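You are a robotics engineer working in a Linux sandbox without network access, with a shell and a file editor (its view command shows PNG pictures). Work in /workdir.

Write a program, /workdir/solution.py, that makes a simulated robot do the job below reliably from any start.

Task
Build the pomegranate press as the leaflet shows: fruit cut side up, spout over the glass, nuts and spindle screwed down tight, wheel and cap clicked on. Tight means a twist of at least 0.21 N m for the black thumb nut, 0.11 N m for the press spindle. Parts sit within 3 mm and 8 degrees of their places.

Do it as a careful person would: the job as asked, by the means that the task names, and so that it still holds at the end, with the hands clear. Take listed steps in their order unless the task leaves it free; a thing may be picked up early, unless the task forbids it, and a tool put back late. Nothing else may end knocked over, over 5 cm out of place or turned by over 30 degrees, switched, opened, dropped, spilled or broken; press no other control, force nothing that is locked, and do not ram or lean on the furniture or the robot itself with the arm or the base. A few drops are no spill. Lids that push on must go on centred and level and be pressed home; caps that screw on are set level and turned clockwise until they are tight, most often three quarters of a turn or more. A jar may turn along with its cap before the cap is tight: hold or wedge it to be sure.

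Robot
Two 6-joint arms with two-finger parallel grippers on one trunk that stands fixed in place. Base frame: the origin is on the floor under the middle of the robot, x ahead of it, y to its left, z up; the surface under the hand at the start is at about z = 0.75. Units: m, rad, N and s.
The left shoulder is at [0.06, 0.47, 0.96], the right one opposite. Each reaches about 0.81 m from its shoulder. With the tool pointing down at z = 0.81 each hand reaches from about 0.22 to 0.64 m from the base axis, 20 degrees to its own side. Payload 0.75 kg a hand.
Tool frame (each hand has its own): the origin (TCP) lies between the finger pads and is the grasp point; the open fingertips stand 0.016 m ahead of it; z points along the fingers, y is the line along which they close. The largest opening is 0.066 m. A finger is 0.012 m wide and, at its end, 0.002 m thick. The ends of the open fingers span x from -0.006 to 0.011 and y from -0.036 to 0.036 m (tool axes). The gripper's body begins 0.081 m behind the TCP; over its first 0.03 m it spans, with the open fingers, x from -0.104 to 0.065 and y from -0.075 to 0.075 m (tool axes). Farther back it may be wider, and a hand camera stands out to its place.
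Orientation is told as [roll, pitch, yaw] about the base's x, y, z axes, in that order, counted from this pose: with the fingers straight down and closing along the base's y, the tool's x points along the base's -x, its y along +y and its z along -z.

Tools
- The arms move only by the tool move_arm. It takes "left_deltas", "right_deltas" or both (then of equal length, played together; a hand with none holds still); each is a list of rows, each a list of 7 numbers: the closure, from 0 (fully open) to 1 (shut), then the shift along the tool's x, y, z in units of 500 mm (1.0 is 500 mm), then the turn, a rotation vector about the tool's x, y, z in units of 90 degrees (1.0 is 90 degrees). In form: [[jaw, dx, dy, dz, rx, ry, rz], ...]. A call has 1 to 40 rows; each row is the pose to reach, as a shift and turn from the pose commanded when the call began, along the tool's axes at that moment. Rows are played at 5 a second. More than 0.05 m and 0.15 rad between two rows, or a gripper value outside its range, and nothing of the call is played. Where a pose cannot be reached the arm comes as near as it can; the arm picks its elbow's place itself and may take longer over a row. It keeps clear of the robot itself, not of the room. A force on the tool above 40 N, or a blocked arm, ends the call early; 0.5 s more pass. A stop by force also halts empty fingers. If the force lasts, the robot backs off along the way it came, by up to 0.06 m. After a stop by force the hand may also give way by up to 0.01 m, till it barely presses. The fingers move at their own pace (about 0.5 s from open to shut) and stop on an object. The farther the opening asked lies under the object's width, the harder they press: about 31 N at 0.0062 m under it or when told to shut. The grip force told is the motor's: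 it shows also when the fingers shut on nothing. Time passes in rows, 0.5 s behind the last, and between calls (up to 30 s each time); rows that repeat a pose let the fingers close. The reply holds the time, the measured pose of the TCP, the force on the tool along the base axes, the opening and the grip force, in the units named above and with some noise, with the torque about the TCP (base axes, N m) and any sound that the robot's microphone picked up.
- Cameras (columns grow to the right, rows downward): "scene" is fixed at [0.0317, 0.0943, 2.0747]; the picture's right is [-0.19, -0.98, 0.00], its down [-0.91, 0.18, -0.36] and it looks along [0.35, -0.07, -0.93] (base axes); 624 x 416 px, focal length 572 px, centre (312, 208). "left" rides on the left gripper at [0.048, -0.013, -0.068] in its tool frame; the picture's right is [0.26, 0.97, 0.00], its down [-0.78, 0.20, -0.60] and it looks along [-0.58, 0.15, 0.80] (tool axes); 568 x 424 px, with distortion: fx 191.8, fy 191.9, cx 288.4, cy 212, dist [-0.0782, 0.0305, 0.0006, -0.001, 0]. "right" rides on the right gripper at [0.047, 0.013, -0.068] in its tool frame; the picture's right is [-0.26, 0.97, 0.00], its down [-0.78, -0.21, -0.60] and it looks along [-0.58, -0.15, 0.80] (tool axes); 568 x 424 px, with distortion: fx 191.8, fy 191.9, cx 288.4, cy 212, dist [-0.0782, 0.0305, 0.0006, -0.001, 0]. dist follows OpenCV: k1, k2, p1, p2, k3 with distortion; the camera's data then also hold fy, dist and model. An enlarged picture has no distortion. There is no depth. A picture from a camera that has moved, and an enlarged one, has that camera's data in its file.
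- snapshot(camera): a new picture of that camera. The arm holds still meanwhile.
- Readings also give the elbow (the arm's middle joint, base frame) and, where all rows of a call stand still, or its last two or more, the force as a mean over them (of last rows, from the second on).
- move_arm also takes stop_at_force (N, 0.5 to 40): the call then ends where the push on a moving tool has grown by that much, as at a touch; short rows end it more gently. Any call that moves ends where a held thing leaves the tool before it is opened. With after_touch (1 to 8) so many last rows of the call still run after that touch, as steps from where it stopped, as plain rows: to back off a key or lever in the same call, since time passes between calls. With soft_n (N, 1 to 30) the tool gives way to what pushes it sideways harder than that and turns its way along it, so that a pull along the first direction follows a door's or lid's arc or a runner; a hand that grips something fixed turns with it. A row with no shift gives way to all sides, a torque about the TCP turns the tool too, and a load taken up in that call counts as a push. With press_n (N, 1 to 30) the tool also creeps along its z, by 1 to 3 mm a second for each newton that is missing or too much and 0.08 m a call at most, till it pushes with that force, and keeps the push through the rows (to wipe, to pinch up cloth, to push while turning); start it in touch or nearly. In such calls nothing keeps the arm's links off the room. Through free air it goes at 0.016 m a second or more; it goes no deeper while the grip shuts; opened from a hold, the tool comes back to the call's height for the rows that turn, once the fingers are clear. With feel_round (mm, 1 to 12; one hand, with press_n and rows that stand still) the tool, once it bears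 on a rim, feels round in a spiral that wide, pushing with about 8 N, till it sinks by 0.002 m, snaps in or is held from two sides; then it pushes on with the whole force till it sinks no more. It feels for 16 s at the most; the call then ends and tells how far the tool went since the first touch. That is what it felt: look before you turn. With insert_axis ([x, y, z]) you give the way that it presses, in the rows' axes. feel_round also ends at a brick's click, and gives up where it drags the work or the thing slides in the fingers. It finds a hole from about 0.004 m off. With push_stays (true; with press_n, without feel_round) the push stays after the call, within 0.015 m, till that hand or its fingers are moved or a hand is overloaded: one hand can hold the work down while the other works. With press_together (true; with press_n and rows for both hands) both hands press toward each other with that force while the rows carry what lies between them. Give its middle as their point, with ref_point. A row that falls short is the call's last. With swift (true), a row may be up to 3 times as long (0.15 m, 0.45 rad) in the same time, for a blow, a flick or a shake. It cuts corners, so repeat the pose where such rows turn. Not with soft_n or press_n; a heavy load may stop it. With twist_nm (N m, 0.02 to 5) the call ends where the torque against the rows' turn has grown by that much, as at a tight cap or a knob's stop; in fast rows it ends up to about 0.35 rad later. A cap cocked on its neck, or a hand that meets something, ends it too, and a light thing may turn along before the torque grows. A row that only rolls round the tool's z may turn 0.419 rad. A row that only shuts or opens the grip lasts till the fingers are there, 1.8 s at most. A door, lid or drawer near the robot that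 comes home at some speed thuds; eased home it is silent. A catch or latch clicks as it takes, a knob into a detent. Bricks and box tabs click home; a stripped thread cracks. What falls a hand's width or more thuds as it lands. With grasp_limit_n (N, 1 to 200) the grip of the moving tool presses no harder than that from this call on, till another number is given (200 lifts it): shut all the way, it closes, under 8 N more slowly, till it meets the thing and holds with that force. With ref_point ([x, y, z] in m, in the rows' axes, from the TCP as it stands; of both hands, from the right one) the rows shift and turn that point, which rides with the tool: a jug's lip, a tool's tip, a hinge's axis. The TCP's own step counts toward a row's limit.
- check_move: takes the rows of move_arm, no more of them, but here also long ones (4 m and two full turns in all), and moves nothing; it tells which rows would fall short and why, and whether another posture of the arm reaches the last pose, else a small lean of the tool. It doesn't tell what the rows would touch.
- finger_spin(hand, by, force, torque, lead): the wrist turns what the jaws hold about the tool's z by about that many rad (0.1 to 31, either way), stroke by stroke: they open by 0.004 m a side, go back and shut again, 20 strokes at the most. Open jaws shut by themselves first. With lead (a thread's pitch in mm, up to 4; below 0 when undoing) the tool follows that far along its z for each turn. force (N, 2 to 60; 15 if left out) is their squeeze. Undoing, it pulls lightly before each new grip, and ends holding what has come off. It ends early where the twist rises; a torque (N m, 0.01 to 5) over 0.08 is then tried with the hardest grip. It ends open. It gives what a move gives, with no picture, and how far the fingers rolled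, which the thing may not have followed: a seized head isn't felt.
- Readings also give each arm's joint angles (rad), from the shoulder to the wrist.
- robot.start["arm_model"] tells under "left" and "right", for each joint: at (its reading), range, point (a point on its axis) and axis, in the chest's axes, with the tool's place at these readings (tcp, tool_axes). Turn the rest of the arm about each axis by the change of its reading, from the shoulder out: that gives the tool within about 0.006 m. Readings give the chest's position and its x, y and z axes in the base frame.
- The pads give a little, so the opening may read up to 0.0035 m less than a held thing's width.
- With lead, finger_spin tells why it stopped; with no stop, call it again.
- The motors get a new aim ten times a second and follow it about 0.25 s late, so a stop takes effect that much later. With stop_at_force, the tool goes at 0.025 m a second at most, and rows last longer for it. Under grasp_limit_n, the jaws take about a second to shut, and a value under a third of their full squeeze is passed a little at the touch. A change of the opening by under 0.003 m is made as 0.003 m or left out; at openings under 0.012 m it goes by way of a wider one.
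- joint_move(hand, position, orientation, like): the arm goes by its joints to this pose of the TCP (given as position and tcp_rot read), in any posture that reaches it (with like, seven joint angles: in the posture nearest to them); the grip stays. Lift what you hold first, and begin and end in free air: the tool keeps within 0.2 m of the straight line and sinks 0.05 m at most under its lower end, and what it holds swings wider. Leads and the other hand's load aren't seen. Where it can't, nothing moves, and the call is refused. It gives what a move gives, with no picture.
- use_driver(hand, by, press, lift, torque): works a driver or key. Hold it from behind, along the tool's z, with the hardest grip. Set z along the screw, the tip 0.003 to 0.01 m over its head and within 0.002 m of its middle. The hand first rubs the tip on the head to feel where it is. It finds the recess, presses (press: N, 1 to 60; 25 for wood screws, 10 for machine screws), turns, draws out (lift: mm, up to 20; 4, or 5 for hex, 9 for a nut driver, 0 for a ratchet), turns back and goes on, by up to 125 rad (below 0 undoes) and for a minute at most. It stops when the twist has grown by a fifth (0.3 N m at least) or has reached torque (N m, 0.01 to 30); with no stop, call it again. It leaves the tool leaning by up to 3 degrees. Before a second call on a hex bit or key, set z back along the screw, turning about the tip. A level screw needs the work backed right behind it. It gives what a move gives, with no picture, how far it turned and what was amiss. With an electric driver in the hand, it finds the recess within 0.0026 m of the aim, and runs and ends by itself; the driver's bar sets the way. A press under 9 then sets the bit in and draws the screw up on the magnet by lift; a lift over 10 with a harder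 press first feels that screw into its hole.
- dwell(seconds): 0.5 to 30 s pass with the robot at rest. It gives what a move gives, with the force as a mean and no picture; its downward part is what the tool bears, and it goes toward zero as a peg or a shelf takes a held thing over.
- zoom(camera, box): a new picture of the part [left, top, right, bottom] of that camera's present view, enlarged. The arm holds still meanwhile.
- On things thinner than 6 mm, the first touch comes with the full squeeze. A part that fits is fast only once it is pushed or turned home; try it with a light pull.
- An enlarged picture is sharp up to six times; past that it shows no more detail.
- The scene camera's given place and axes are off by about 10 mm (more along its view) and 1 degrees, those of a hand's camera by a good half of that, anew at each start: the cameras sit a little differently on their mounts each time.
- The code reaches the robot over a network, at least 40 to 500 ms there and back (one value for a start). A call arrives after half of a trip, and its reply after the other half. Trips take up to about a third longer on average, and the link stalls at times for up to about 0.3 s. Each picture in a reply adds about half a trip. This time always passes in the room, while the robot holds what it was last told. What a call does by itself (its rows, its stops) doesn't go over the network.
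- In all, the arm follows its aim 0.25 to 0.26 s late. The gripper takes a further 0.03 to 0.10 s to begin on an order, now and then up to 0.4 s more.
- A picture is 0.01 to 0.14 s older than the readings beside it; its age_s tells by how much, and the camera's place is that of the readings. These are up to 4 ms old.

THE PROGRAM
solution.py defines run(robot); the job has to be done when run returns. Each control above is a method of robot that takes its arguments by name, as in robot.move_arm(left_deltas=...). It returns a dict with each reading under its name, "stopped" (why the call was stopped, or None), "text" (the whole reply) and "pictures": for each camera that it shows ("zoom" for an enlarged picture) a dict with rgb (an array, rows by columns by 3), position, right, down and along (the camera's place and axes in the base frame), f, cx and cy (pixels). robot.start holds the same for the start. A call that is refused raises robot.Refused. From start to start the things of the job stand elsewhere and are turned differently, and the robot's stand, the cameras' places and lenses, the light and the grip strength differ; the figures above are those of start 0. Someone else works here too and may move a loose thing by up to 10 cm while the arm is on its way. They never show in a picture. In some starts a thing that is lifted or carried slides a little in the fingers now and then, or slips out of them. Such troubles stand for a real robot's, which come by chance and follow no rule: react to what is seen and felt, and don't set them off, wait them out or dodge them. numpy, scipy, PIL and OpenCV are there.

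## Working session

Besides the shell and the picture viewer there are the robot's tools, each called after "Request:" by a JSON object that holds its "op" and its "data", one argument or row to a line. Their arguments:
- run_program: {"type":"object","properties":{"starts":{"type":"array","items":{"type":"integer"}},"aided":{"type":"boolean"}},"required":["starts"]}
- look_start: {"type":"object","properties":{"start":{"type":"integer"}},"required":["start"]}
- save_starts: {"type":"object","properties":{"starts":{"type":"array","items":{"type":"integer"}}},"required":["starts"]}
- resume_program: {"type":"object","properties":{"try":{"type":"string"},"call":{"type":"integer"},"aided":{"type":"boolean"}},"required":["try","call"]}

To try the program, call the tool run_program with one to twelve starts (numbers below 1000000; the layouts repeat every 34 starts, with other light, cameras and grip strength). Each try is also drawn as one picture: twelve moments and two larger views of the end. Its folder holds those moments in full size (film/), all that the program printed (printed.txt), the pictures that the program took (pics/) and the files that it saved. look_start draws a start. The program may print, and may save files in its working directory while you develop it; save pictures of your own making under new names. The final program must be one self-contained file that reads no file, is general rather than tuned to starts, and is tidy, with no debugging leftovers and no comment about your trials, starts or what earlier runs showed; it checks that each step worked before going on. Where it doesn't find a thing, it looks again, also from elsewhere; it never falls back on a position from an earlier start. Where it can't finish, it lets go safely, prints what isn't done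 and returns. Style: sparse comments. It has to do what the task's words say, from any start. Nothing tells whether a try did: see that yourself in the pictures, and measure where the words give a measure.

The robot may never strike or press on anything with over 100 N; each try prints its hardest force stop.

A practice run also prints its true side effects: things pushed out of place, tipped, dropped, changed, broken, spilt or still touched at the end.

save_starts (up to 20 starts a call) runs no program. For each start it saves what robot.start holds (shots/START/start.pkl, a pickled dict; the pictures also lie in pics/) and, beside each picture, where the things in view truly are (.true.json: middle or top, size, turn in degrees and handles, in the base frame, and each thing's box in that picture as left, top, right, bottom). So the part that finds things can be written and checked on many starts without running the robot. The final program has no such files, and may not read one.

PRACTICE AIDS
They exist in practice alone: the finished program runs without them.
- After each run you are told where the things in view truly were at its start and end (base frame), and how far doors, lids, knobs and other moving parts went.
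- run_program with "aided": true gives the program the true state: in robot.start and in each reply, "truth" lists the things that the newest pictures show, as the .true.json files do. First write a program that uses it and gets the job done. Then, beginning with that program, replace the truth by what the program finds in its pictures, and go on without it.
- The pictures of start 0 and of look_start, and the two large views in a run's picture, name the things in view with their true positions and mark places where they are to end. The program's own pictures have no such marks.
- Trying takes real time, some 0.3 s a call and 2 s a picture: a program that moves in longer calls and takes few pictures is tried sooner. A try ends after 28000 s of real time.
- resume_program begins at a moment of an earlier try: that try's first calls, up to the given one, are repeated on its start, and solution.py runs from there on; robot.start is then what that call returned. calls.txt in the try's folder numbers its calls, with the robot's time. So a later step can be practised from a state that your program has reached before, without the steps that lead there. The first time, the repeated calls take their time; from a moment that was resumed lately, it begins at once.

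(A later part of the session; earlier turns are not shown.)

```bash
cd /workdir && cat src/h_cell.py src/i_skills.py
```

```text
# ---------------------------------------------------------------- the workplace

TRUNK = np.array([[0, 0, 0.18, 0.7, 0, 0, 0, 0.85, 1, 0]] + [[0.06, y, 0, 0, 0.1, 0, 0, 1.04, 1, 0] for y in (-0.47, 0.47)])
PARTS = ["glass", "strainer", "pan", "disc", "fruit", "basket", "plate", "column", "column", "crossbar",
         "washer", "washer", "nut", "nut", "spindle", "wheel", "cap"]
UNFASTENED = set(PARTS[:7])


class Cell:
    """Knows the arms, the cameras and where the things are."""

    def __init__(self, robot):
        self.robot = robot
        self.arms = [Arm(robot, side) for side in HANDS]
        self.camera = FixedCamera(robot.start["pictures"]["scene"])
        self.calibration = Calibration([*self.arms, self.camera])
        self.base = Thing("base")
        self.things = [self.base]
        self.clutter, self.rack, self.ground = TRUNK, None, None

    def obstacles(self, *without):
        standing = [t for t in self.things if t.T is not None and t.holder is None and t not in without]
        return np.vstack([self.clutter] + [t.obstacles() for t in standing])

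    def rest(self, arm):
        return arm.readings(hand_pose((0.15, -0.62 * arm.sign, 1.08), -0.9 * arm.sign, 0))

    def park(self, arm):
        if norm(arm.q - self.rest(arm)) > 0.1:
            self.travel(arm, self.rest(arm), False)

    def travel(self, arm, goal, alone=True, **options):
        for other in self.arms:
            if alone and other is not arm:
                self.park(other)
        legs = route(arm, arm.q, goal, self.obstacles(), arm.opening, arm.load(), **options)
        if legs is None:
            raise Trouble(f"no free way for the {arm.side} arm")
        arm.follow(legs)

    def make_room(self):
        for arm in self.arms:
            up = lifted(arm, arm.q, 1.06) or [arm.q]
            arm.follow([up, list(np.linspace(up[-1], self.rest(arm), 40))])

    def viewpoints(self, arm, place, marks):
        """Joint readings, well above everything near a place, from which the hand's camera shows these marks."""
        random, found, hand = np.random.default_rng(1), [], fingers(FULL_OPENING, 3)
        for _ in range(4000):
            point = place + random.uniform((-0.26, -0.22, 0.25), (0, 0.22, 0.32))
            T = hand_pose(point, random.uniform(-2.2, 2.2), random.uniform(-35, 50) * DEG)
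            q = arm.readings(T) if 0.28 < point[0] < 0.6 else None
            if q is None or q[2] < 0.6 or abs(q[3]) > 1.3 or abs(q[5]) > 2.6 or q[4] < 0.4:
                continue
            local = apply(inv(arm.camera(q)[0]), marks)
            if (np.abs(local[:, :2]) < (0.95, 0.75) * local[:, 2:]).all():
                if hand.hides(apply(inv(T), marks), arm.mount[:3, 3]).mean() < 0.1:
                    found.append(q)
        return [q for q in found[:200] if clearance(arm, q, self.obstacles(), FULL_OPENING) > 0.04]

    def sight_base(self, arm):
        calibration, place = self.calibration, len(self.calibration.places) - 1
        T, doubt = calibration.places[place], calibration.doubt(arm, arm.q, place)
        blur = 2 * norm(doubt[:3]).max()
        view = arm.look(np.vstack([apply(T, BASE.corners) + d for d in np.r_[np.eye(3), -np.eye(3)] * blur]), 1.05)
        doubt = np.c_[doubt, spread(3, 0.7)]
        fit = locate_in_depth([(view, arm.blockers())], BASE, T, root(doubt @ doubt.T), range(-24, 25, 8))
        keep(view, [(BASE, fit.T)], "cal")  #DBG
        log(f"sight {arm.side} score {fit.score:.2f} n {fit.count} surprise {fit.surprise:.1f} {mmdeg(offset(T, fit.T))}")  #DBG
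        if fit.score < 0.38 or fit.count < 60:
            return False
        calibration.add(arm, arm.q, place, view, fit)
        self.base.T = calibration.places[place]
        return True

    def sight_fingers(self, arm):
        shape = Shape(*fingers(arm.opening).solids[::2], *finger_windows(arm.opening))
        view = arm.look(apply(arm.T, [(x, y, z) for x in (-0.01, 0.02) for y in (-0.045, 0.045) for z in (-0.015, 0.02)]))
        fit = locate_in_depth([(view, ())], shape, arm.T, 2 * self.calibration.doubt(arm, arm.q, None), range(-9, 10, 3))
        keep(view, [(shape, fit.T)], "fingers")  #DBG
        log(f"fingers {arm.side} score {fit.score:.2f} n {fit.count} surprise {fit.surprise:.1f} {mmdeg(offset(arm.T, fit.T))}")  #DBG
        if fit.score > 0.38:
            self.calibration.add(arm, arm.q, None, view, fit)
        return fit.score > 0.38

    def calibrate(self, arm, views=7):
        """Looks at the base from the postures that tell the most about the arm's errors."""
        calibration, done, fingers_seen = self.calibration, 0, 0
        options = self.viewpoints(arm, self.base.T[:3, 3], apply(self.base.T, self.base.kind.skin[::9]))

        def worth(q):
            C, target, J = calibration.chain_of(arm, q, len(calibration.places) - 1)
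            far = norm(C[:3, 3] - target[:3, 3]) / 0.3
            J = np.linalg.solve(spread(0.5 * far ** 2, 0.15 * far), J)
            return np.linalg.slogdet(np.eye(6) + J @ calibration.covariance @ J.T)[1] - 0.2 * norm(q - arm.q)

        for _ in range(min(views + 5, len(options))):
            q = options.pop(max(range(len(options)), key=lambda k: worth(options[k])))
            self.travel(arm, q, gap=0.035)
            done += self.sight_base(arm)
            if done >= 3 and fingers_seen < 3:
                fingers_seen += self.sight_fingers(arm)
            if done == views:
                return calibration.weed()
        raise Trouble(f"the {arm.side} camera does not find the base")

    def get_bearings(self):
        self.make_room()
        view = overview(self.robot, self.camera)
        fit = find_base(TopView(view))
        if fit is None:
            raise Trouble("the base is not to be seen")
        self.calibration.new_place(fit.T)
        self.calibration.add(self.camera, None, len(self.calibration.places) - 1, view, fit)
        self.base.T = self.calibration.places[-1]
        for arm in self.arms:
            self.calibrate(arm)
        self.rack = Thing("rack", level(find_rack(self.look_over()).T))
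        self.things += [self.rack] + [Thing(name) for name in PARTS]
        for name, seats in RACK_SEATS.items():
            for thing, at in zip(self.named(name), seats):
                thing.mount(self.rack, frame(np.array(at) * MM))

    def named(self, name):
        return [thing for thing in self.things if thing.name == name]

    def look_over(self):
        for arm in self.arms:
            self.park(arm)
        view = overview(self.robot, self.camera)
        keep(view, [], "over")  #DBG
        return TopView(view)

    def assembly(self, carrier, skip=()):
        """The shape of the base or the rack with all that sits on it, and those things."""
        things = [t for t in self.things if t.parent is carrier and t not in skip]
        return Shape(*carrier.kind.shape.solids, *[Posed(t.kind.shape, t.pose) for t in things]), things

    def follow_up(self, top, carrier, finder):
        """Notices when the base or the rack has been moved."""
        shape, _ = self.assembly(carrier)
        fit = top.fit(shape, level(carrier.T), shift=3, turn=1)
        log(f"  {carrier.name} {fit.score:.2f} {mmdeg(offset(level(carrier.T), fit.T))}")  #DBG
        anew = finder(top) if fit.score < 0.4 else None
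        if anew is not None:
            anew = top.fit(shape, level(anew.T), shift=3, turn=1)
            log(f"  {carrier.name} anew {anew.score:.2f} {mmdeg(offset(level(carrier.T), anew.T))}")  #DBG
            fit = anew if anew.score > fit.score + 0.1 else fit
        move = offset(carrier.T, fit.T)
        if fit.score > 0.3 and (norm(move[:2]) > 5 * MM or abs(move[5]) > 2 * DEG):
            carrier.T = level(fit.T)

    def search(self, thing):
        """Looks for a thing with the hands' cameras, first where the press and the rack hide the table from above."""
        eye, known = self.camera.nominal[:3, 3], [t for t in self.things if t.T is not None]
        behind = [level(t.T)[:3, 3] + 0.11 * unit((t.T[:3, 3] - eye) * (1, 1, 0)) for t in (self.base, self.rack)]
        for place in behind + [np.array([0.48, y, TABLE]) for y in (0.35, 0.05, -0.25)]:
            marks = place + [0.06 * heading(a) for a in range(6)]

            def worth(option):
                C = option[0].camera(option[1])[0]
                hidden = np.any([t.kind.shape.hides(apply(inv(t.T), marks), apply(inv(t.T), C[:3, 3])) for t in known], 0)
                return unit(C[:3, 3] - place)[2] - C[2, 2] - hidden.mean()

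            options = [(arm, q) for arm in self.arms for q in self.viewpoints(arm, place + (0.1, 0, 0), marks)[:40]]
            if options:
                arm, q = max(options, key=worth)
                self.travel(arm, q, gap=0.035)
                view = arm.look(place + 2.5 * (marks - place))
                keep(view, [], "search")  #DBG
                top = TopView(view)
                for found in survey(top, [thing], known) or survey(top, [thing], known, self.base):
                    thing.T = found.T
                    return
        raise Trouble(f"the {thing.name} is not to be seen")

    def take_stock(self):
        """Finds the loose parts anew; one that is hidden from above is taken to be where it was last seen."""
        top = self.look_over()
        self.follow_up(top, self.base, find_base)
        self.follow_up(top, self.rack, find_rack)
        loose = [t for t in self.things if t.name in PARTS and t.parent is None]
        known = [t for t in self.things if t not in loose]
        found, hidden = survey(top, loose, known), top.cover([t for t in known if t is not self.rack])
        pairs = [(1 if old.T is None else norm(offset(old.T, new.T)[:3]), old, new)
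                 for old in loose for new in found if old.name == new.name]
        for _, old, new in sorted(pairs, key=lambda pair: pair[0]):
            if old in loose and new in found:
                if old.T is None or not lies(new.T) or norm(apply(inv(old.T) @ new.T, new.kind.skin) - new.kind.skin).max() > 0.012:
                    old.T = new.T
                loose.remove(old)
                found.remove(new)
        for thing in loose:
            if thing.T is not None and hidden[top.cover([thing], 0)].sum() < 0.25 * top.cover([thing], 0).sum():
                thing.T = None
            if thing.T is None:
                self.seek_aloft(top, thing)
            log(f"not found {thing.name} {thing.T is not None}")  #DBG
        self.clutter = np.vstack([TRUNK, find_clutter(top, [t for t in self.things if t.T is not None])])
        self.ground = Ground(top)

    def seek_aloft(self, top, thing):
        """Looks whether a lost thing has fallen into one of its seats, or onto the board of the base or the rack."""
        places = [(self.rack, frame(np.array(at) * MM)) for at in RACK_SEATS.get(thing.name, ())]
        places += [(self.base, thing.seat.start())] if thing.seat else []
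        others = [t for t in self.things if t.T is not None]
        for parent, pose in places:
            if not any(t.name == thing.name and norm(offset(t.T, parent.T @ pose)[:3]) < 0.01 for t in others):
                score = top.fit(thing.kind.shape, parent.T @ pose, others, turn=3.0 if thing.kind.symmetry else 0.0).score
                log(f"  in seat {thing.name} {parent.name} {score:.2f}")  #DBG
                if score > 0.42:
                    return thing.mount(parent, pose)
        for deck in (self.rack, self.base):
            for found in survey(top, [Thing(thing.name)], others, deck):
                thing.T = found.T

    def blockers(self, arm, *skip):
        return arm.blockers() + [(t.kind.shape, t.T) for t in self.things if t.T is not None and t not in skip]

    def aim(self, arm, thing, margin):
        corners = apply(thing.T, thing.kind.skin)
        return arm.look(np.vstack([corners + d for d in np.r_[np.eye(3), -np.eye(3)] * margin]), 1.05)

    def sight(self, arm, thing, shift, turn, view=None, pivot=None):
        """Fits a thing to a picture of the hand's camera; shift and turn tell how sure its pose is, about a pivot."""
        view = view or self.aim(arm, thing, 2.5 * max(shift) * MM)
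        pivot = frame(apply(thing.T, (0, 0, thing.kind.at))) if pivot is None else pivot
        doubt = lever(pivot[:3, 3], thing.T[:3, 3]) @ spread(shift, turn, pivot[:3, :3])
        blockers = self.blockers(arm, thing)
        fit = locate([(view, blockers)], thing.kind.shape, thing.T, doubt)
        if fit.score < 0.5:
            wider = locate_widely(view, blockers, thing.kind.shape, thing.T, 4 * doubt)
            log(f"  wider {fit.score:.2f} {wider.score:.2f} n {fit.count} {wider.count} {mmdeg(offset(fit.T, wider.T))}")  #DBG
            fit = wider if wider.score > fit.score + 0.12 and wider.count > 0.6 * fit.count else fit
        keep(view, [(thing.kind.shape, fit.T)], thing.name)  #DBG
        log(f"  sight {thing.name} score {fit.score:.2f} n {fit.count} surprise {fit.surprise:.1f} {mmdeg(offset(thing.T, fit.T))}")  #DBG
        return fit

    def sight_press(self, arm, shift=2.0, turn=0.4, views=(), skip=()):
        """Measures the base, with all that is built on it, where the hand's camera sees it now."""
        shape, built = self.assembly(self.base, skip)
        views = [self.aim(arm, self.base, 2 * shift * MM), *views]
        blockers = self.blockers(arm, self.base, *built)
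        prior, middle = level(self.base.T), self.base.T[:3, 3] + 0.1 * UP
        doubt = lever(middle, prior[:3, 3]) @ spread([shift, shift, 2], [0.4, 0.4, turn])
        sights = [(view, blockers) for view in views]
        fit = locate(sights, shape, prior, doubt, 2)
        if fit.score < 0.42:
            wider = locate_in_depth(sights, shape, prior, 3 * doubt, (-6, 0, 6))
            log(f"  wider press {fit.score:.2f} {wider.score:.2f} n {fit.count} {wider.count} {mmdeg(offset(fit.T, wider.T))}")  #DBG
            fit = wider if wider.score > fit.score + 0.04 and wider.count > 0.6 * fit.count else fit
        [keep(view, [(shape, fit.T)], "press") for view in views[::2]]  #DBG
        log(f"  sight press score {fit.score:.2f} n {fit.count} surprise {fit.surprise:.1f} {mmdeg(offset(prior, fit.T))}")  #DBG
        if fit.score < 0.31:
            raise Trouble("the press is not where it was")
        self.base.T = fit.T


# ---------------------------------------------------------------- taking and setting down

HOVER = 6 * MM
MIDDLE = np.array([0.4, 0.0])


def resting_poses(thing):
    """The ways in which a thing may be left on the table, at the origin."""
    kind = thing.kind
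    if thing.name != "spindle" and not (thing.name == "column" and lies(thing.T)):
        return [frame((0, 0, TABLE), rz(yaw)) for yaw in np.arange(0, kind.symmetry or 0.1, 30 * DEG)]
    slope = math.asin(thing.T[2, 2]) if abs(thing.T[2, 2]) < 0.25 else 10 * DEG * (thing.name == "spindle")
    poses = [lying((0, 0, 0), yaw, slope, kind) for yaw in np.arange(8) * math.pi / 4]
    return [raised(T, TABLE - apply(T, kind.skin)[:, 2].min()) for T in poses]


class Handler(Cell):
    """Takes things and sets them down."""

    def above(self, arm, T, height):
        """Joint readings over a pose of the tool, this high or as near to it as the arm comes."""
        best = q = arm.readings(T)
        if q is None:
            raise Trouble("a pose is out of reach")
        for rise in (height / 2, height):
            leg = lifted(arm, q, T[2, 3] + rise)
            best = best if leg is None else leg[-1]
        return best

    def lookout(self, arm, T, height, thing):
        """Joint readings for a look at a thing: from over a pose of the tool where that shows it well."""
        for rise in height + np.arange(5) * 0.015 if not lies(thing.T) else ():
            q = self.above(arm, T, rise)
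            if arm.covers(apply(inv(arm.tool(q)) @ thing.T, thing.kind.skin)).mean() > 0.95:
                return q
        return self.overlook(arm, thing, self.above(arm, T, height))

    def overlook(self, arm, thing, near):
        """Joint readings, not far from given ones, from which the hand's camera looks down on a thing."""
        marks, options = apply(thing.T, thing.kind.skin), []
        rays = [ry(-angle * DEG)[:, 2] for angle in (12, 40)]
        for azimuth, tilt, ray, far in itertools.product(np.arange(12) * math.tau / 12, TILTS[:13], rays, (0.14, 0.18, 0.24)):
            T = hand_pose(marks.mean(0), azimuth, tilt, arm.mount[:3, 3] * (1, 0, 1) + far * ray)
            q = arm.readings(T)
            if q is not None and arm.covers(apply(inv(T), marks)).all():
                options.append((6 * T[2, :3] @ ray + 0.2 * norm(q - near) + 5 * far + 0.2 * strain(q), q))
        obstacles, others = self.obstacles(), self.blockers(arm, thing)[1:]
        for _, q in sorted(options, key=lambda option: option[0]):
            eye = arm.camera(q)[0][:3, 3]
            hidden = np.any([shape.hides(apply(inv(T), marks + 3 * MM * UP), apply(inv(T), eye)) for shape, T in others], 0)
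            if clearance(arm, q, obstacles, arm.opening) > 0.02 and (thing.parent or hidden.mean() < 0.2):
                return q
        return near

    def come_to(self, arm, q):
        """Goes straight to joint readings where the tool hardly turns on the way, and else by a free way."""
        if norm(offset(arm.T, arm.tool(q))[3:]) < 0.2 and norm(offset(arm.T, arm.tool(q))[:2]) < 0.03:
            arm.line(arm.tool(q))
        else:
            self.travel(arm, q, gap=0.006)

    def find_close(self, arm, thing):
        """Measures a thing that is about to be taken; tells how far it is from where it was thought to be."""
        before = thing.T
        if lies(before):
            return self.find_lying_close(arm, thing)
        turn = 3 if thing.kind.symmetry else 0.01
        lean = 0.3 if thing.parent is None else 1.5
        fit = self.sight(arm, thing, [5, 5, 1.5], [lean, lean, turn])
        if fit.score < 0.25:
            thing.lose()
        thing.T = fit.T if thing.parent else level(fit.T, fit.T[2, 3])
        return norm(offset(before, fit.T)[:2])

    def find_lying_close(self, arm, thing):
        kind, before = thing.kind, thing.T
        view = self.aim(arm, thing, 0.015)
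        centre = [*apply(before, (0, 0, kind.at)), math.atan2(before[1, 2], before[0, 2]), math.asin(before[2, 2])]
        fit = match_metal([(view, view.steeliness(2.5))], kind, centre, [5 * MM, 5 * MM, 1.5 * MM, 8 * DEG, 6 * DEG])
        keep(view, [(kind.shape, fit.T)], thing.name)  #DBG
        log(f"  lying {thing.name} score {fit.score:.2f} tilt {tilt_of(fit.T) / DEG:.0f} {mmdeg(offset(before, fit.T))}")  #DBG
        if fit.score < 0.3:
            thing.lose()
        thing.T = fit.T
        return norm(apply(fit.T, (0, 0, kind.at)) - centre[:3])

    def grasp(self, arm, thing, grip):
        """Looks closely at a thing and brings the open fingers round it."""
        if arm.jaw > 0:
            arm.set_jaw(FULL_OPENING)
        for _ in range(2):
            goal = thing.T @ grip_pose(thing.kind, *grip)
            over = thing.obstacles()[:, 7].max() - goal[2, 3] + 0.022
            self.travel(arm, self.lookout(arm, goal, over + 0.015 + 0.03 * max(lean_of(goal), 0), thing))
            if self.find_close(arm, thing) < 0.012:
                return self.reach_round(arm, thing, grip)
            if self.source(thing).price(arm, grip_pose(thing.kind, *grip)) == math.inf:
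                break
        raise Trouble(f"the {thing.name} has shifted")

    def reach_round(self, arm, thing, grip):
        goal = thing.T @ grip_pose(thing.kind, *grip)
        over = thing.obstacles()[:, 7].max() - goal[2, 3] + 0.022
        arm.set_jaw(thing.kind.ajar if thing.parent is self.base else thing.kind.open)
        self.come_to(arm, self.above(arm, goal, over - 0.002))
        if norm(arm.stray(goal, (0, 0, 0))[:2]) > 6 * MM and arm.readings(raised(goal, over - 0.008), arm.q) is not None:
            arm.line(raised(goal, over - 0.008))
        arm.settle(raised(goal, arm.T[2, 3] - goal[2, 3]), within=1.0 * MM, slack=4 * MM, tries=3)
        arm.line(raised(goal, 1.0 * MM), 0.008)
        arm.settle(goal, within=0.8 * MM, slack=1.2 * MM, tries=4)

    def close_on(self, arm, thing, grip):
        kind, play = thing.kind, (15 if grip[3] else 5) * MM
        arm.set_jaw(0, kind.force)
        if not max(kind.width - play, 0.4 * kind.width) < arm.opening < kind.width + play:
            self.release(arm, thing)
            raise Trouble(f"the fingers did not close on the {thing.name}")
        thing.mount(arm)
        thing.pose[1, 3] -= apply(thing.pose, rz(grip[0]) @ (0, grip[2] * kind.aside, kind.at))[1]
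        arm.held, arm.gripped, arm.as_taken = thing, arm.opening, thing.pose.copy()

    def pick(self, arm, thing, grip):
        log(f"pick {thing.name} {arm.side} az {grip[0] / DEG:.0f} tilt {grip[1] / DEG:.0f} {grip[2]}")  #DBG
        rise = self.rise_of(thing)
        self.grasp(arm, thing, grip)
        self.close_on(arm, thing, grip)
        self.lift(arm, raised(arm.T, rise))

    def lift(self, arm, goal):
        """Goes up to a pose, and on till the readings show that it has got there."""
        arm.line(goal, 0.008)
        if goal[2, 3] - arm.T[2, 3] > 3 * MM:
            arm.settle(goal, within=3 * MM, slack=3 * MM, tries=3)

    def rise_of(self, thing):
        """How far a thing has to go straight up to come free."""
        if thing.parent is self.rack:
            return (0.045 if thing.name == "column" else 0.008) + HOVER
        return 0.012 if thing.parent is None else max(thing.seat.start()[2, 3] + thing.seat.rise - thing.pose[2, 3], 0) + HOVER

    def withdraw(self, arm, thing):
        height = thing.obstacles()[:, 7].max() + 0.022
        for T in (raised(arm.T, max(height - arm.T[2, 3], 0.005)), raised(arm.T, 0.012)):
            if arm.readings(T, arm.q) is not None:
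                return arm.line(T, 0.012)

    def sight_held(self, arm):
        thing = arm.held
        view = self.aim(arm, thing, 8 * MM)
        turn = [3, 3, 2.5] if thing.kind.aside else [1, 3, 1.5]
        fit = self.sight(arm, thing, [1.5, 0.5, 1.5], turn, view, arm.T @ frame((0, 0, 0.01)))
        if fit.score < 0.2:
            raise Trouble(f"the {thing.name} does not sit in the fingers as it should")
        thing.T = fit.T
        return view

    def put(self, arm, parent):
        thing, arm.held = arm.held, None
        thing.mount(parent)
        self.release(arm, thing)

    def release(self, arm, thing):
        arm.set_jaw(thing.kind.ajar)
        arm.relax()
        self.withdraw(arm, thing)
        arm.set_jaw(FULL_OPENING)

    def sink(self, arm, goal, depth, speed, **options):
        """Lowers the tool toward `depth` under the goal; tells how far above the goal it has stayed."""
        leg = arm.leg(arm.q, raised(goal, -depth))
        if leg is None:
            raise Trouble("the way down is out of reach")
        arm.follow([leg], speed, free=False, **options)
        log(f"  sink {mmdeg(-arm.stray(goal, (0, 0, 0.01)))}")  #DBG
        return arm.T[2, 3] - goal[2, 3]

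    def set_down(self, arm, T, measure=True):
        """Stands the held thing on the table."""
        thing = arm.held
        self.travel(arm, self.above(arm, raised(T, 0.012) @ inv(thing.pose), 0.015))
        if measure and not lies(T):
            self.sight_held(arm)
        goal = T @ inv(thing.pose)
        arm.line(raised(goal, 5 * MM), 0.012)
        self.sink(arm, goal, 3.5 * MM, 0.003)
        self.put(arm, None)
        thing.T = thing.T if lies(T) else level(thing.T)

    def spots(self, thing, near, avoid=None, count=10):
        """Free poses on the table for a thing, well apart, and as near to a point as may be."""
        step = 4 * MM
        grid = np.stack(np.meshgrid(np.arange(0.2, 0.7, step), np.arange(-0.5, 0.6, step), indexing="ij"), -1)
        points = np.c_[grid.reshape(-1, 2), np.full(grid[..., 0].size, TABLE)]
        others = self.obstacles(thing) if avoid is None else np.vstack([self.obstacles(thing), avoid])
        others[:, 6] = 0
        inland, bare = self.ground(points)
        room = np.float32(np.min([distances(points, others, False), inland + 0.004, bare + 0.014], 0).reshape(grid.shape[:2]))
        attitudes, found = resting_poses(thing), []
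        for T in attitudes:
            footprint = np.zeros((81, 81), np.uint8)
            for skin in thing.kind.skins:
                cv2.fillConvexPoly(footprint, cv2.convexHull(np.int32(apply(T, skin)[:, 1::-1] / step + 40.5)), 1)
            free = cv2.erode(room, footprint, borderValue=0)
            price = np.where(free > 0.015, norm(grid - near[:2]) + 3 * np.maximum(0.04 - free, 0), np.inf)
            for _ in range(max(count // len(attitudes), count // 3)):
                if price.min() < np.inf:
                    spot = grid[np.unravel_index(price.argmin(), price.shape)]
                    found.append(shifted(T, (*spot, 0)))
                    price[norm(grid - spot) < 0.045] = np.inf
        return found

    def stances(self, thing, T, rise, seat=False):
        return Stances(thing, T, rise, self.obstacles(thing), seat)

    def source(self, thing):
        return self.stances(thing, thing.T, self.rise_of(thing), thing.parent is self.base)

    def move_over(self, carry, thing, spot):
        self.pick(carry.arm, thing, carry.grip)
        self.set_down(carry.arm, spot @ frame(R=rz(carry.turn)))

    def put_away(self, arm):
        """Leaves the held thing on a free spot; one that has rolled far in the fingers is left for the table to right."""
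        thing = arm.held
        places = arm.T[:2, 3], MIDDLE - (0, 0.15 * arm.sign), MIDDLE - (0, 0.35 * arm.sign)
        for (measure, pose), near in itertools.product(((True, thing.pose), (False, arm.as_taken)), places):
            thing.pose, options = pose, []
            tips, obstacles = apply(inv(pose), finger_points(thing.kind.open)), self.obstacles()
            for spot, turn in itertools.product(self.spots(thing, near), np.arange(0, math.tau, thing.kind.symmetry or 15 * DEG)):
                spot = spot @ frame(R=rz(turn))
                gap = max(0.0, TABLE + 0.5 * MM - apply(spot, tips)[:, 2].min())
                if gap < 0.012:
                    price = Stances(thing, raised(spot, gap), 0.02, obstacles).price(arm, inv(pose))
                    options.append((price + gap / MM, raised(spot, gap)))
            price, spot = min(options, key=lambda option: option[0], default=(math.inf, None))
            if price < math.inf:
                return self.set_down(arm, spot, measure)
        raise Trouble(f"there is no place to put the {thing.name} down")

    def let_go(self):
        """Gets both hands empty and up from the things."""
        for arm in self.arms:
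            if arm.held is None and arm.jaw > 0:
                arm.set_jaw(min(arm.opening + 0.01, FULL_OPENING))
                arm.relax()
                arm.follow([lifted(arm, arm.q, max(1.0, arm.T[2, 3])) or [arm.q]])
                arm.set_jaw(FULL_OPENING)
        for arm in self.arms:
            if arm.held is not None:
                self.put_away(arm)
```

```bash
cd /workdir && cat src/j2_fit.py src/j3_screw.py src/k_job.py
```

```text
# ---------------------------------------------------------------- fitting parts into their seats

FLOAT = 2.2 * MM


class Fitter(Mover):
    """Lowers parts into their seats on the press and checks how they sit."""

    def vantage(self, arm, T, near):
        """Joint readings over a pose of the tool that show the most of the press next to some obstacles; and those points."""
        shape, _ = self.assembly(self.base)
        eye = apply(inv(self.base.T), apply(T, arm.mount[:3, 3]) + 0.03 * UP)
        points = shape.edges(eye, 2 * MM)[0]
        gaps = np.maximum(distances(apply(self.base.T, points), near, False), 0)
        keep = np.flatnonzero(gaps < gaps.min() + 0.06)
        keep = keep[~shape.hides(points[keep], eye)]
        points, weights = apply(self.base.T, points[keep]), np.exp((gaps[keep].min() - gaps[keep]) / 0.018)
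        over = self.above(arm, T, 0)
        obstacles, options, steps = self.obstacles(), [(-1, over)], np.linspace(-0.044, 0.044, 5)
        for shift in itertools.product(steps, steps, (0.015, 0.04)):
            q = arm.readings(shifted(T, shift), over)
            if q is not None and all(clearance(arm, p, obstacles, arm.opening, arm.load()) > gap for p, gap in ((q, 0.01), ((q + over) / 2, 0.004))):
                local, lens = apply(inv(arm.tool(q)), points), arm.mount[:3, 3]
                hidden = fingers(arm.opening, 2).hides(local, lens) | Posed(arm.held.kind.shape, arm.held.pose).hides(local, lens)
                options.append((weights[arm.covers(local) & ~hidden].sum() / weights.sum() - 4 * norm(shift), q))
        worth, q = max(options, key=lambda option: option[0])
        log(f"  vantage {worth:.2f} {(arm.tool(q) - T)[:3, 3] * 1e3}")  #DBG
        return q, points[weights > 0.3]

    def fit_in(self, arm, seat, turn):
        """Lowers the held thing into its seat; where it stays on a rim, it measures anew and tries a little aside."""
        thing = arm.held

        def tool(height):
            return shifted(self.base.T @ seat.start() @ frame(R=rz(turn)), UP * height + aside) @ inv(thing.pose)

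        for attempt, radius in enumerate((0, 0, 0, 0.9, 0.9, 0.9)):
            aside = radius * MM * heading(2.1 * attempt)
            q, focus = self.vantage(arm, tool(seat.rise + HOVER), thing.obstacles(tool(seat.rise) @ thing.pose))
            self.travel(arm, q, gap=0.006 if attempt else 0.01)
            views = [self.sight_held(arm), arm.look(focus, 1.3)]
            self.sight_press(arm, views=views)
            for other in seat.tender if attempt else ():
                self.watch(arm, other, views[1])
                if not other.seat.is_filled():
                    raise Trouble(f"the {other.name} has been pushed aside")
            arm.line(arm.tool(self.above(arm, tool(seat.rise + HOVER), 0.011)), 0.012)
            arm.line(tool(seat.rise + HOVER), 0.012)
            self.sight_held(arm)
            arm.settle(tool(seat.rise + 1.5 * MM), thing.pose[:3, 3], rise=HOVER)
            probe(self, arm, "over")  #DBG
            if self.lower(arm, seat, tool):
                return
            probe(self, arm, "stuck")  #DBG
            self.lift(arm, tool(seat.rise + HOVER + 4 * MM))
        raise Trouble(f"the {thing.name} does not go into its place")

    def watch(self, arm, thing, view):
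        """Notices when a thing that lies free on the press has been pushed aside."""
        play = 1.5 if thing.seat.rise else 3
        fit = self.sight(arm, thing, [play, play, 0.4], [0.3, 0.3, 2 if thing.kind.symmetry else 0.01], view)
        if fit.score > 0.35 and fit.count > 40:
            thing.pose = level(inv(self.base.T) @ fit.T, thing.pose[2, 3])
        log(f"watched {thing.name} at {thing.pose[:3, 3] * 1e3} {truly(self, thing)}")  #DBG

    def lower(self, arm, seat, tool):
        """Takes the held thing from just over its seat down into it; tells whether it has got there."""
        rim = min(seat.rise, 7 * MM)
        entry, least = seat.rise - rim, max(0.62 * rim, 2.3 * MM)
        if rim and self.sink(arm, tool(entry), 0 if entry else 2 * MM, 0.003) > least:
            if seat.tender:
                self.sink(arm, tool(entry), 2 * MM, 0.003)
            else:
                self.press(arm, 3, feel_round=3)
            if arm.T[2, 3] - tool(entry)[2, 3] > least:
                return False
        for height in np.arange(0.011, entry - 4 * MM, 8 * MM)[::-1] if seat.tender else ():
            self.sink(arm, tool(height + 1.5 * MM), 0, 0.003)
            arm.settle(tool(height), arm.held.pose[:3, 3], tries=3)
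        end, within = (FLOAT, 2.8 * MM) if seat.loose else (0, np.clip(seat.rise / 3, 3 * MM, 7.5 * MM))
        if entry and not self.slide_down(arm, tool(end), within):
            return False
        if seat.loose:
            self.float_to(arm, tool(0), arm.held.pose[:3, 3])
        return True

    def float_to(self, arm, goal, point):
        """Shifts the held thing just clear of what it is to rest on, so as not to drag that along."""
        if arm.T[2, 3] < goal[2, 3] + FLOAT / 2:
            arm.settle(raised(arm.T, goal[2, 3] + FLOAT - arm.T[2, 3]), point, within=2 * MM, slack=FLOAT / 2, tries=3)
        arm.settle(raised(goal, FLOAT), point, slack=FLOAT / 2, tries=7)

    def slide_down(self, arm, goal, within):
        """Goes on down as long as it gets anywhere, since a stop by force may be only the joints' friction."""
        height, depth = arm.T[2, 3] - goal[2, 3], 1.5 * MM
        while height > 2 * MM:
            before, height = height, self.sink(arm, goal, depth, 0.006, stop_at_force=22)
            if height < within or before - height < 2 * MM or depth > 4 * MM:
                return height < within
            depth += 0 if arm.reply["stopped"] else 4 * MM
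        return True

    def press(self, arm, force, **options):
        rows, down = [[arm.jaw, 0, 0, 0, 0, 0, 0]] * 12, [float(v) for v in -UP @ arm.T[:3, :3]]
        arm.took(self.robot.move_arm(**{arm.side + "_deltas": rows}, press_n=force, insert_axis=down, **options))
        log(f"  press {force} at {(inv(self.base.T) @ arm.T)[:3, 3] * 1e3} {arm.force} {said(arm.reply)[:170]}")  #DBG

    def push_home(self, thing):
        """Presses on a thing's top with the shut fingertips, harder each time, till it snaps in."""
        stances, options = self.stances(thing, thing.T, 0.012, True), []
        for arm, tilt, azimuth in itertools.product(self.arms, TILTS[:7], azimuths(thing, 1)):
            tip = np.array([3.4 + 5 * np.sign(tilt), 0, 15.5]) * MM
            pose = hand_pose((0, 0, thing.kind.top), azimuth, tilt, tip)
            options.append((stances.price(arm, pose) + 2 * abs(tilt), arm, pose, tip))
        price, arm, pose, tip = min(options, key=lambda option: option[0])
        if price == math.inf:
            raise Trouble(f"no hand can press on the {thing.name}")
        self.travel(arm, self.lookout(arm, thing.T @ pose, 0.03, thing))
        self.find_close(arm, thing)
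        arm.set_jaw(0, 200)
        goal, arm.clicked = level(thing.T, thing.T[2, 3]) @ pose, False
        arm.line(arm.tool(self.above(arm, goal, 0.014)), 0.012)
        arm.line(raised(goal, HOVER), 0.012)
        arm.settle(raised(goal, 1.0 * MM), tip, rise=HOVER)
        for force in (10, 16, 22, 28):
            if not arm.clicked and norm(arm.stray(goal, tip)[:2]) < 3.5 * MM:
                self.press(arm, force)
        self.lift(arm, raised(goal, 0.012))
        arm.set_jaw(FULL_OPENING)
        return arm

    def inspect(self, arm, thing, wanted):
        """Measures a thing that has been let go on the press; tells how much higher than wanted it sits."""
        self.come_to(arm, self.lookout(arm, arm.T, 0.025, thing))
        thing.pose = level(frame(wanted[:3, 3], thing.pose[:3, :3]), wanted[2, 3])
        view, turn = self.aim(arm, thing, 8 * MM), 3 if thing.kind.symmetry else 0.01
        others = [t for t in self.assembly(self.base, [thing])[1] if {t.name, thing.name} <= UNFASTENED]
        self.sight_press(arm, views=[view], skip=[thing, *others])
        fit = self.sight(arm, thing, [2, 2, 2], [1.5, 1.5, turn], view)
        if fit.score < 0.2:
            raise Trouble(f"the {thing.name} is not seen in its place")
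        thing.T = fit.T
        excess = thing.pose[2, 3] - wanted[2, 3] if tilt_of(thing.pose) < 5 * DEG else math.inf
        log(f"seen {thing.name} {mmdeg(offset(wanted, thing.pose))[:3]} tilt {tilt_of(thing.pose) / DEG:.1f}")  #DBG
        if abs(excess) < thing.seat.slack:
            thing.pose = level(thing.pose, wanted[2, 3])
            thing.T = self.sight(arm, thing, [1.5, 1.5, 0.3], [0.2, 0.2, turn], view).T
            thing.pose = level(thing.pose, wanted[2, 3])
        log(f"seated {thing.name} {excess * 1e3:.1f} yaw {thing.askew() / DEG:.1f} at {thing.pose[:3, 3] * 1e3} {truly(self, thing)}")  #DBG
        for other in others:
            if other in thing.seat.herded or other.name in ("strainer", "pan"):
                self.watch(arm, other, view if other in thing.seat.herded else None)
        return excess

    def centre(self, arm, thing, grip):
        """Shifts and turns a thing that has play in its seat till it is in the middle; tells whether it sits well.

        It first herds what lies loose within or round it back to the middle.
        """
        seat = thing.seat
        for _ in range(3):
            gap = seat.pose()[:2, 3] - thing.pose[:2, 3]
            strays = [other.pose[:2, 3] for other in seat.herded if norm(other.pose[:2, 3]) > 1.7 * MM]
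            centred = norm(gap) < 1.3 * MM and norm(thing.pose[:2, 3] - seat.at[:2]) < 1.8 * MM
            if (centred or not seat.loose) and abs(thing.askew()) < 3 * DEG and not strays:
                break
            goal = self.base.T @ nudged(thing.pose, np.r_[gap, 0, 0, 0, -thing.askew()])
            detours = [self.base.T @ frame((*(-2 * MM * unit(stray)), seat.at[2]), thing.pose[:3, :3]) for stray in strays]
            self.reach_round(arm, thing, grip)
            self.close_on(arm, thing, grip)
            for T in detours + [goal]:
                self.float_to(arm, T @ inv(thing.pose), thing.pose[:3, 3] if seat.loose else (0, 0, 0.01))
            self.put(arm, self.base)
            if abs(self.inspect(arm, thing, seat.start())) > seat.slack:
                return False
        straight = abs(thing.askew()) < min(4 + seat.setbacks, 7) * DEG
        return straight and norm(thing.pose[:2, 3] - seat.at[:2]) < (2.6 if seat.loose else 3.5) * MM


# ---------------------------------------------------------------- screwing

WRIST_TRAVEL = 2.7
UPRIGHT = (0.0, 1, 0.0)


class Thread:
    """How far a screwed part goes down its thread and how far in one turn (mm), and the twist that it gets."""

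    def __init__(self, travel, lead, twist):
        self.travel, self.lead, self.twist = travel * MM, lead * MM, twist


class Fastener(Fitter):
    """Screws things down."""

    def take_upright(self, thing):
        """Brings an upright hand round a thing that sits on the press, and tells which arm that is."""
        source = self.stances(thing, thing.T, 0.015, True)
        options = [(price, a, arm) for arm in self.arms for price, a in source.options(arm, UPRIGHT)]
        if not options:
            raise Trouble(f"no hand can stand upright over the {thing.name}")
        _, azimuth, arm = min(options, key=lambda option: option[0])
        self.grasp(arm, thing, (azimuth, *UPRIGHT))
        return arm

    def wind_back(self, arm, thing, start):
        """Turns the open hand back to a reading of the wrist, and centres it on the thing again."""
        arm.set_jaw(thing.kind.width + 0.012)
        arm.roll(-start - arm.sign * arm.q[5], 0.4)
        goal = thing.T @ grip_pose(thing.kind, 0, *UPRIGHT)
        gap = arm.stray(goal, (0, 0, 0))
        if norm(gap[:2]) > 1.5 * MM or abs(gap[2]) > 2.5 * MM:
            arm.settle(goal @ frame(R=rz(yaw_of(inv(goal) @ arm.T))), within=0.8 * MM, slack=2 * MM, tries=6)

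    def twist(self, arm, thing, angle, step, lead, force, torque):
        """Grips the thing and turns it clockwise; tells whether the torque was reached, and how far it went."""
        arm.set_jaw(0, force)
        if abs(arm.opening - thing.kind.width) > 5 * MM:
            raise Trouble(f"the fingers did not close on the {thing.name}")
        turn = arm.roll(angle, step, lead, twist_nm=torque)
        log(f"  twist {torque} turned {turn:.2f} z {(arm.T[2, 3] - TABLE) * 1e3:.1f} {arm.reply[arm.side + '_torque'][2]} {said(arm.reply)[:70]}")  #DBG
        return "torque" in str(arm.reply["stopped"]), turn

    def screw_down(self, thing, seat):
        """Turns a thing down its thread stroke by stroke, and then tight."""
        thread, bottom = seat.thread, seat.at[2]
        arm, firm = self.take_upright(thing), 0
        for _ in range(int(2 * thread.travel / thread.lead) + 8):
            self.wind_back(arm, thing, 1.0 if firm else WRIST_TRAVEL)
            if firm:
                stopped, turn = self.twist(arm, thing, 0.6, 0.025, 0, 200, thread.twist)
            else:
                stopped, turn = self.twist(arm, thing, 2 * WRIST_TRAVEL, 0.3, thread.lead, 15, 0.1)
            thing.pose[2, 3] = max(bottom, thing.pose[2, 3] - turn / math.tau * thread.lead)
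            firm = firm + 1 if stopped else 0
            if firm == 3:
                break
        self.release(arm, thing)
        excess = self.inspect(arm, thing, raised(seat.pose(), thing.pose[2, 3] - bottom if firm < 3 else 0))
        if abs(excess) > seat.slack or firm < 3:
            raise Trouble(f"the {thing.name} is not screwed down tight")
        return True


# ---------------------------------------------------------------- the job

class Seat:
    """A part's place on the base, and how far above where it is let go it begins to engage (mm).

    `over` names the parts on which it is centred, wherever they have come to sit; a `loose` seat does not centre it.
    A part that clicks on rests `click` too high till it is pressed home.
    """

    def __init__(self, name, at, rise, over=(), loose=False, thread=None, click=0):
        self.name, self.at, self.rise = name, np.array(at) * MM, rise * MM
        self.over, self.loose, self.thread, self.click = over, loose, thread, click * MM
        self.guides, self.part, self.slack = [], None, max(2.8, rise / 30) * MM
        self.steps = self.setbacks = 0

    def pose(self):
        centres = [thing.pose[:2, 3] for thing in self.guides] + [self.at[:2]]
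        return frame((*np.mean(centres, 0), self.at[2]))

    def start(self):
        """Where the part is let go: in its place, at the start of its thread or on its catch."""
        return raised(self.pose(), self.thread.travel if self.thread else self.click)

    @property
    def ringed(self):
        """Those of the guides that lie free till this part is round them."""
        return [thing for thing in self.guides if thing.seat.rise == 0]

    @property
    def herded(self):
        """Those of the guides that stand loose on the axis of the press."""
        return [thing for thing in self.guides if thing.seat.loose and not self.at[:2].any()]

    @property
    def tender(self):
        """The things that a part which feels for its way would push about."""
        return self.ringed + [t for thing in self.guides for inner in thing.seat.ringed for t in (inner, thing)]

    def is_filled(self):
        if self.part.parent is None or any(norm(thing.pose[:2, 3] - self.at[:2]) > 2.7 * MM for thing in self.ringed):
            return False
        return norm(self.part.pose[:2, 3] - self.at[:2]) < 3.5 * MM


def seats():
    return [Seat("glass", (0, RING_Y, 15.8), 4.2, loose=True),
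            Seat("strainer", (0, RING_Y, 45.8), 12, ["glass"], loose=True),
            Seat("pan", (0, 0, 72), 7),
            Seat("disc", (0, 0, 76), 7, ["pan"]),
            Seat("fruit", (0, 0, 85), 0, ["disc"], loose=True),
            Seat("basket", (0, 0, 76), 36, ["disc", "fruit"], loose=True),
            Seat("plate", (0, 0, 112), 14.2, ["basket"], loose=True),
            *[Seat("column", (x, 0, 15.8), 176.4) for x in (-ROD_X, ROD_X)],
            Seat("crossbar", (0, 0, 155.8), 36.4),
            *[Seat("washer", (x, 0, 169.8), 22.4) for x in (-ROD_X, ROD_X)],
            *[Seat("nut", (x, 0, 173.8), 10.9, thread=Thread(7.5, 1.25, 0.3)) for x in (-ROD_X, ROD_X)],
            Seat("spindle", (0, 0, 144), 28, ["crossbar"], thread=Thread(10.2, 1.7, 0.18)),
            Seat("wheel", (0, 0, 198), 9, ["crossbar"], click=2),
            Seat("cap", (0, 0, 212.4), 4.8, ["wheel"], click=1.4)]


class Builder(Fastener):
    """Works through the leaflet's steps."""

    def __init__(self, robot):
        super().__init__(robot)
        self.to_do, self.done, self.sited = seats(), [], False

    def candidates(self, seat):
        """The thing that sits badly in a seat, or else the loose ones that fit it."""
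        things = [t for t in self.named(seat.name) if t.parent is not self.base or t.seat is seat]
        if all(t.T is None for t in things):
            self.search(things[0])
        return [t for t in things if t.parent is self.base] or [t for t in things if t.T is not None]

    def plan(self, seat):
        """The thing for a seat, the way to take it, and the spot where it changes hands or grip, if it has to."""
        random = np.random.default_rng(seat.steps)

        def best(source, target):
            ways = carries(self.arms, source, target)
            return sorted(ways, key=lambda way: way.price + 0.3 * seat.setbacks * random.normal())[:1]

        goal, options = self.base.T @ seat.start(), []
        ends = {t: (self.source(t), self.stances(t, goal, seat.rise + HOVER + 2 * MM, True)) for t in self.candidates(seat)}
        for thing, (source, target) in ends.items():
            options += [(way.price, thing, way, None) for way in best(source, target)]
        for thing, (source, target) in ends.items():
            for near, enough in ((MIDDLE, 4.5), (thing.T[:2, 3], 7), (goal[:2, 3], 9)):
                for spot in self.spots(thing, near) if all(option[0] > enough for option in options) else ():
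                    stop = self.stances(thing, spot, 0.02)
                    for way in best(source, stop):
                        onward = min([20 + 20 * norm(spot[:2, 3] - MIDDLE)] + [other.price for other in best(stop, target)])
                        options.append((1.3 + max(way.price, onward) + 0.3 * min(way.price, onward), thing, way, spot))
        if not options:
            any(self.clear_round(thing) for thing in ends if thing.parent is None)
            raise Trouble(f"no way is found to bring the {seat.name} to its place")
        log(f"plan {seat.name} {sorted((round(float(o[0]), 1), o[3] is None) for o in options)[:4]}")  #DBG
        return min(options, key=lambda option: option[0])[1:]

    def install(self, seat):
        """Does the next piece of work on a seat; tells whether its part is in place for good."""
        seat.guides = [self.named(name)[0] for name in seat.over]
        if seat.part is not None and seat.part.parent is self.base:
            return self.screw_down(seat.part, seat) if seat.thread else self.click_on(seat.part, seat)
        thing, way, spot = self.plan(seat)
        if spot is not None:
            self.move_over(way, thing, spot)
            return False
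        self.pick(way.arm, thing, way.grip)
        thing.seat, seat.part, way.arm.clicked = seat, None, False
        self.fit_in(way.arm, seat, way.turn)
        self.put(way.arm, self.base)
        clicked = bool(seat.click) and way.arm.clicked
        excess = self.inspect(way.arm, thing, seat.pose() if clicked else seat.start())
        if not clicked and (abs(excess) > seat.slack or not self.centre(way.arm, thing, way.grip)):
            raise Trouble(f"the {thing.name} does not sit right")
        seat.part = thing
        return clicked or not (seat.click or seat.thread)

    def click_on(self, thing, seat):
        arm = self.push_home(thing)
        excess = self.inspect(arm, thing, seat.pose())
        if not arm.clicked and excess > seat.click / 2:
            seat.part = thing if excess < seat.click + seat.slack else None
            raise Trouble(f"the {thing.name} has not clicked on")
        return True

    def step(self):
        self.let_go()
        if self.rack is None:
            return self.get_bearings()
        begun = any(t.seat is self.to_do[0] and t.parent is self.base for t in self.things)
        if self.done and not begun and not self.done[-1].is_filled():
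            self.done[-1].part = None
            self.to_do.insert(0, self.done.pop())
        self.take_stock()
        too_far = self.headroom(self.base.T) < 0 and all(t.parent is not self.base for t in self.named("column"))
        self.sited = not too_far and (self.sited or self.to_do[0].setbacks > 2 or not self.shut_in(self.base.T))
        if not self.sited:
            self.sited = self.bring_base_nearer()
        elif not begun and self.to_do[0].steps < 12 and self.fetch_forward():
            return
        elif self.install(self.to_do[0]):
            self.done.append(self.to_do.pop(0))

    def build(self):
        while self.to_do and self.to_do[0].setbacks < 7 and self.to_do[0].steps < 20:
            seat = self.to_do[0]
            seat.steps += 1
            try:
                self.step()
            except (Trouble, self.robot.Refused) as trouble:
                print(f"Setback with the {seat.name}: {trouble}")
                log("TROUBLE", trouble)  #DBG
                seat.setbacks += 1
            checkpoint(self)  #DBG

    def unload(self):
        """Lowers whatever is still held till it bears on something, and opens the hand."""
        for arm in self.arms:
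            if arm.held is not None:
                self.sink(arm, raised(arm.T, TABLE - apply(arm.T, arm.load())[:, 2].min()), 0, 0.006, stop_at_force=18)
                self.put(arm, None)

    def stand_back(self):
        for action in (self.let_go, self.unload, self.make_room):
            try:
                action()
            except (Trouble, self.robot.Refused) as trouble:
                print(f"While standing back: {trouble}")


def run(robot):
    builder = Builder(robot)
    try:
        builder.build()
    finally:
        builder.stand_back()
    if builder.to_do:
        print("Not done:", ", ".join(seat.name for seat in builder.to_do))
    else:
        print("The press is built.")
```

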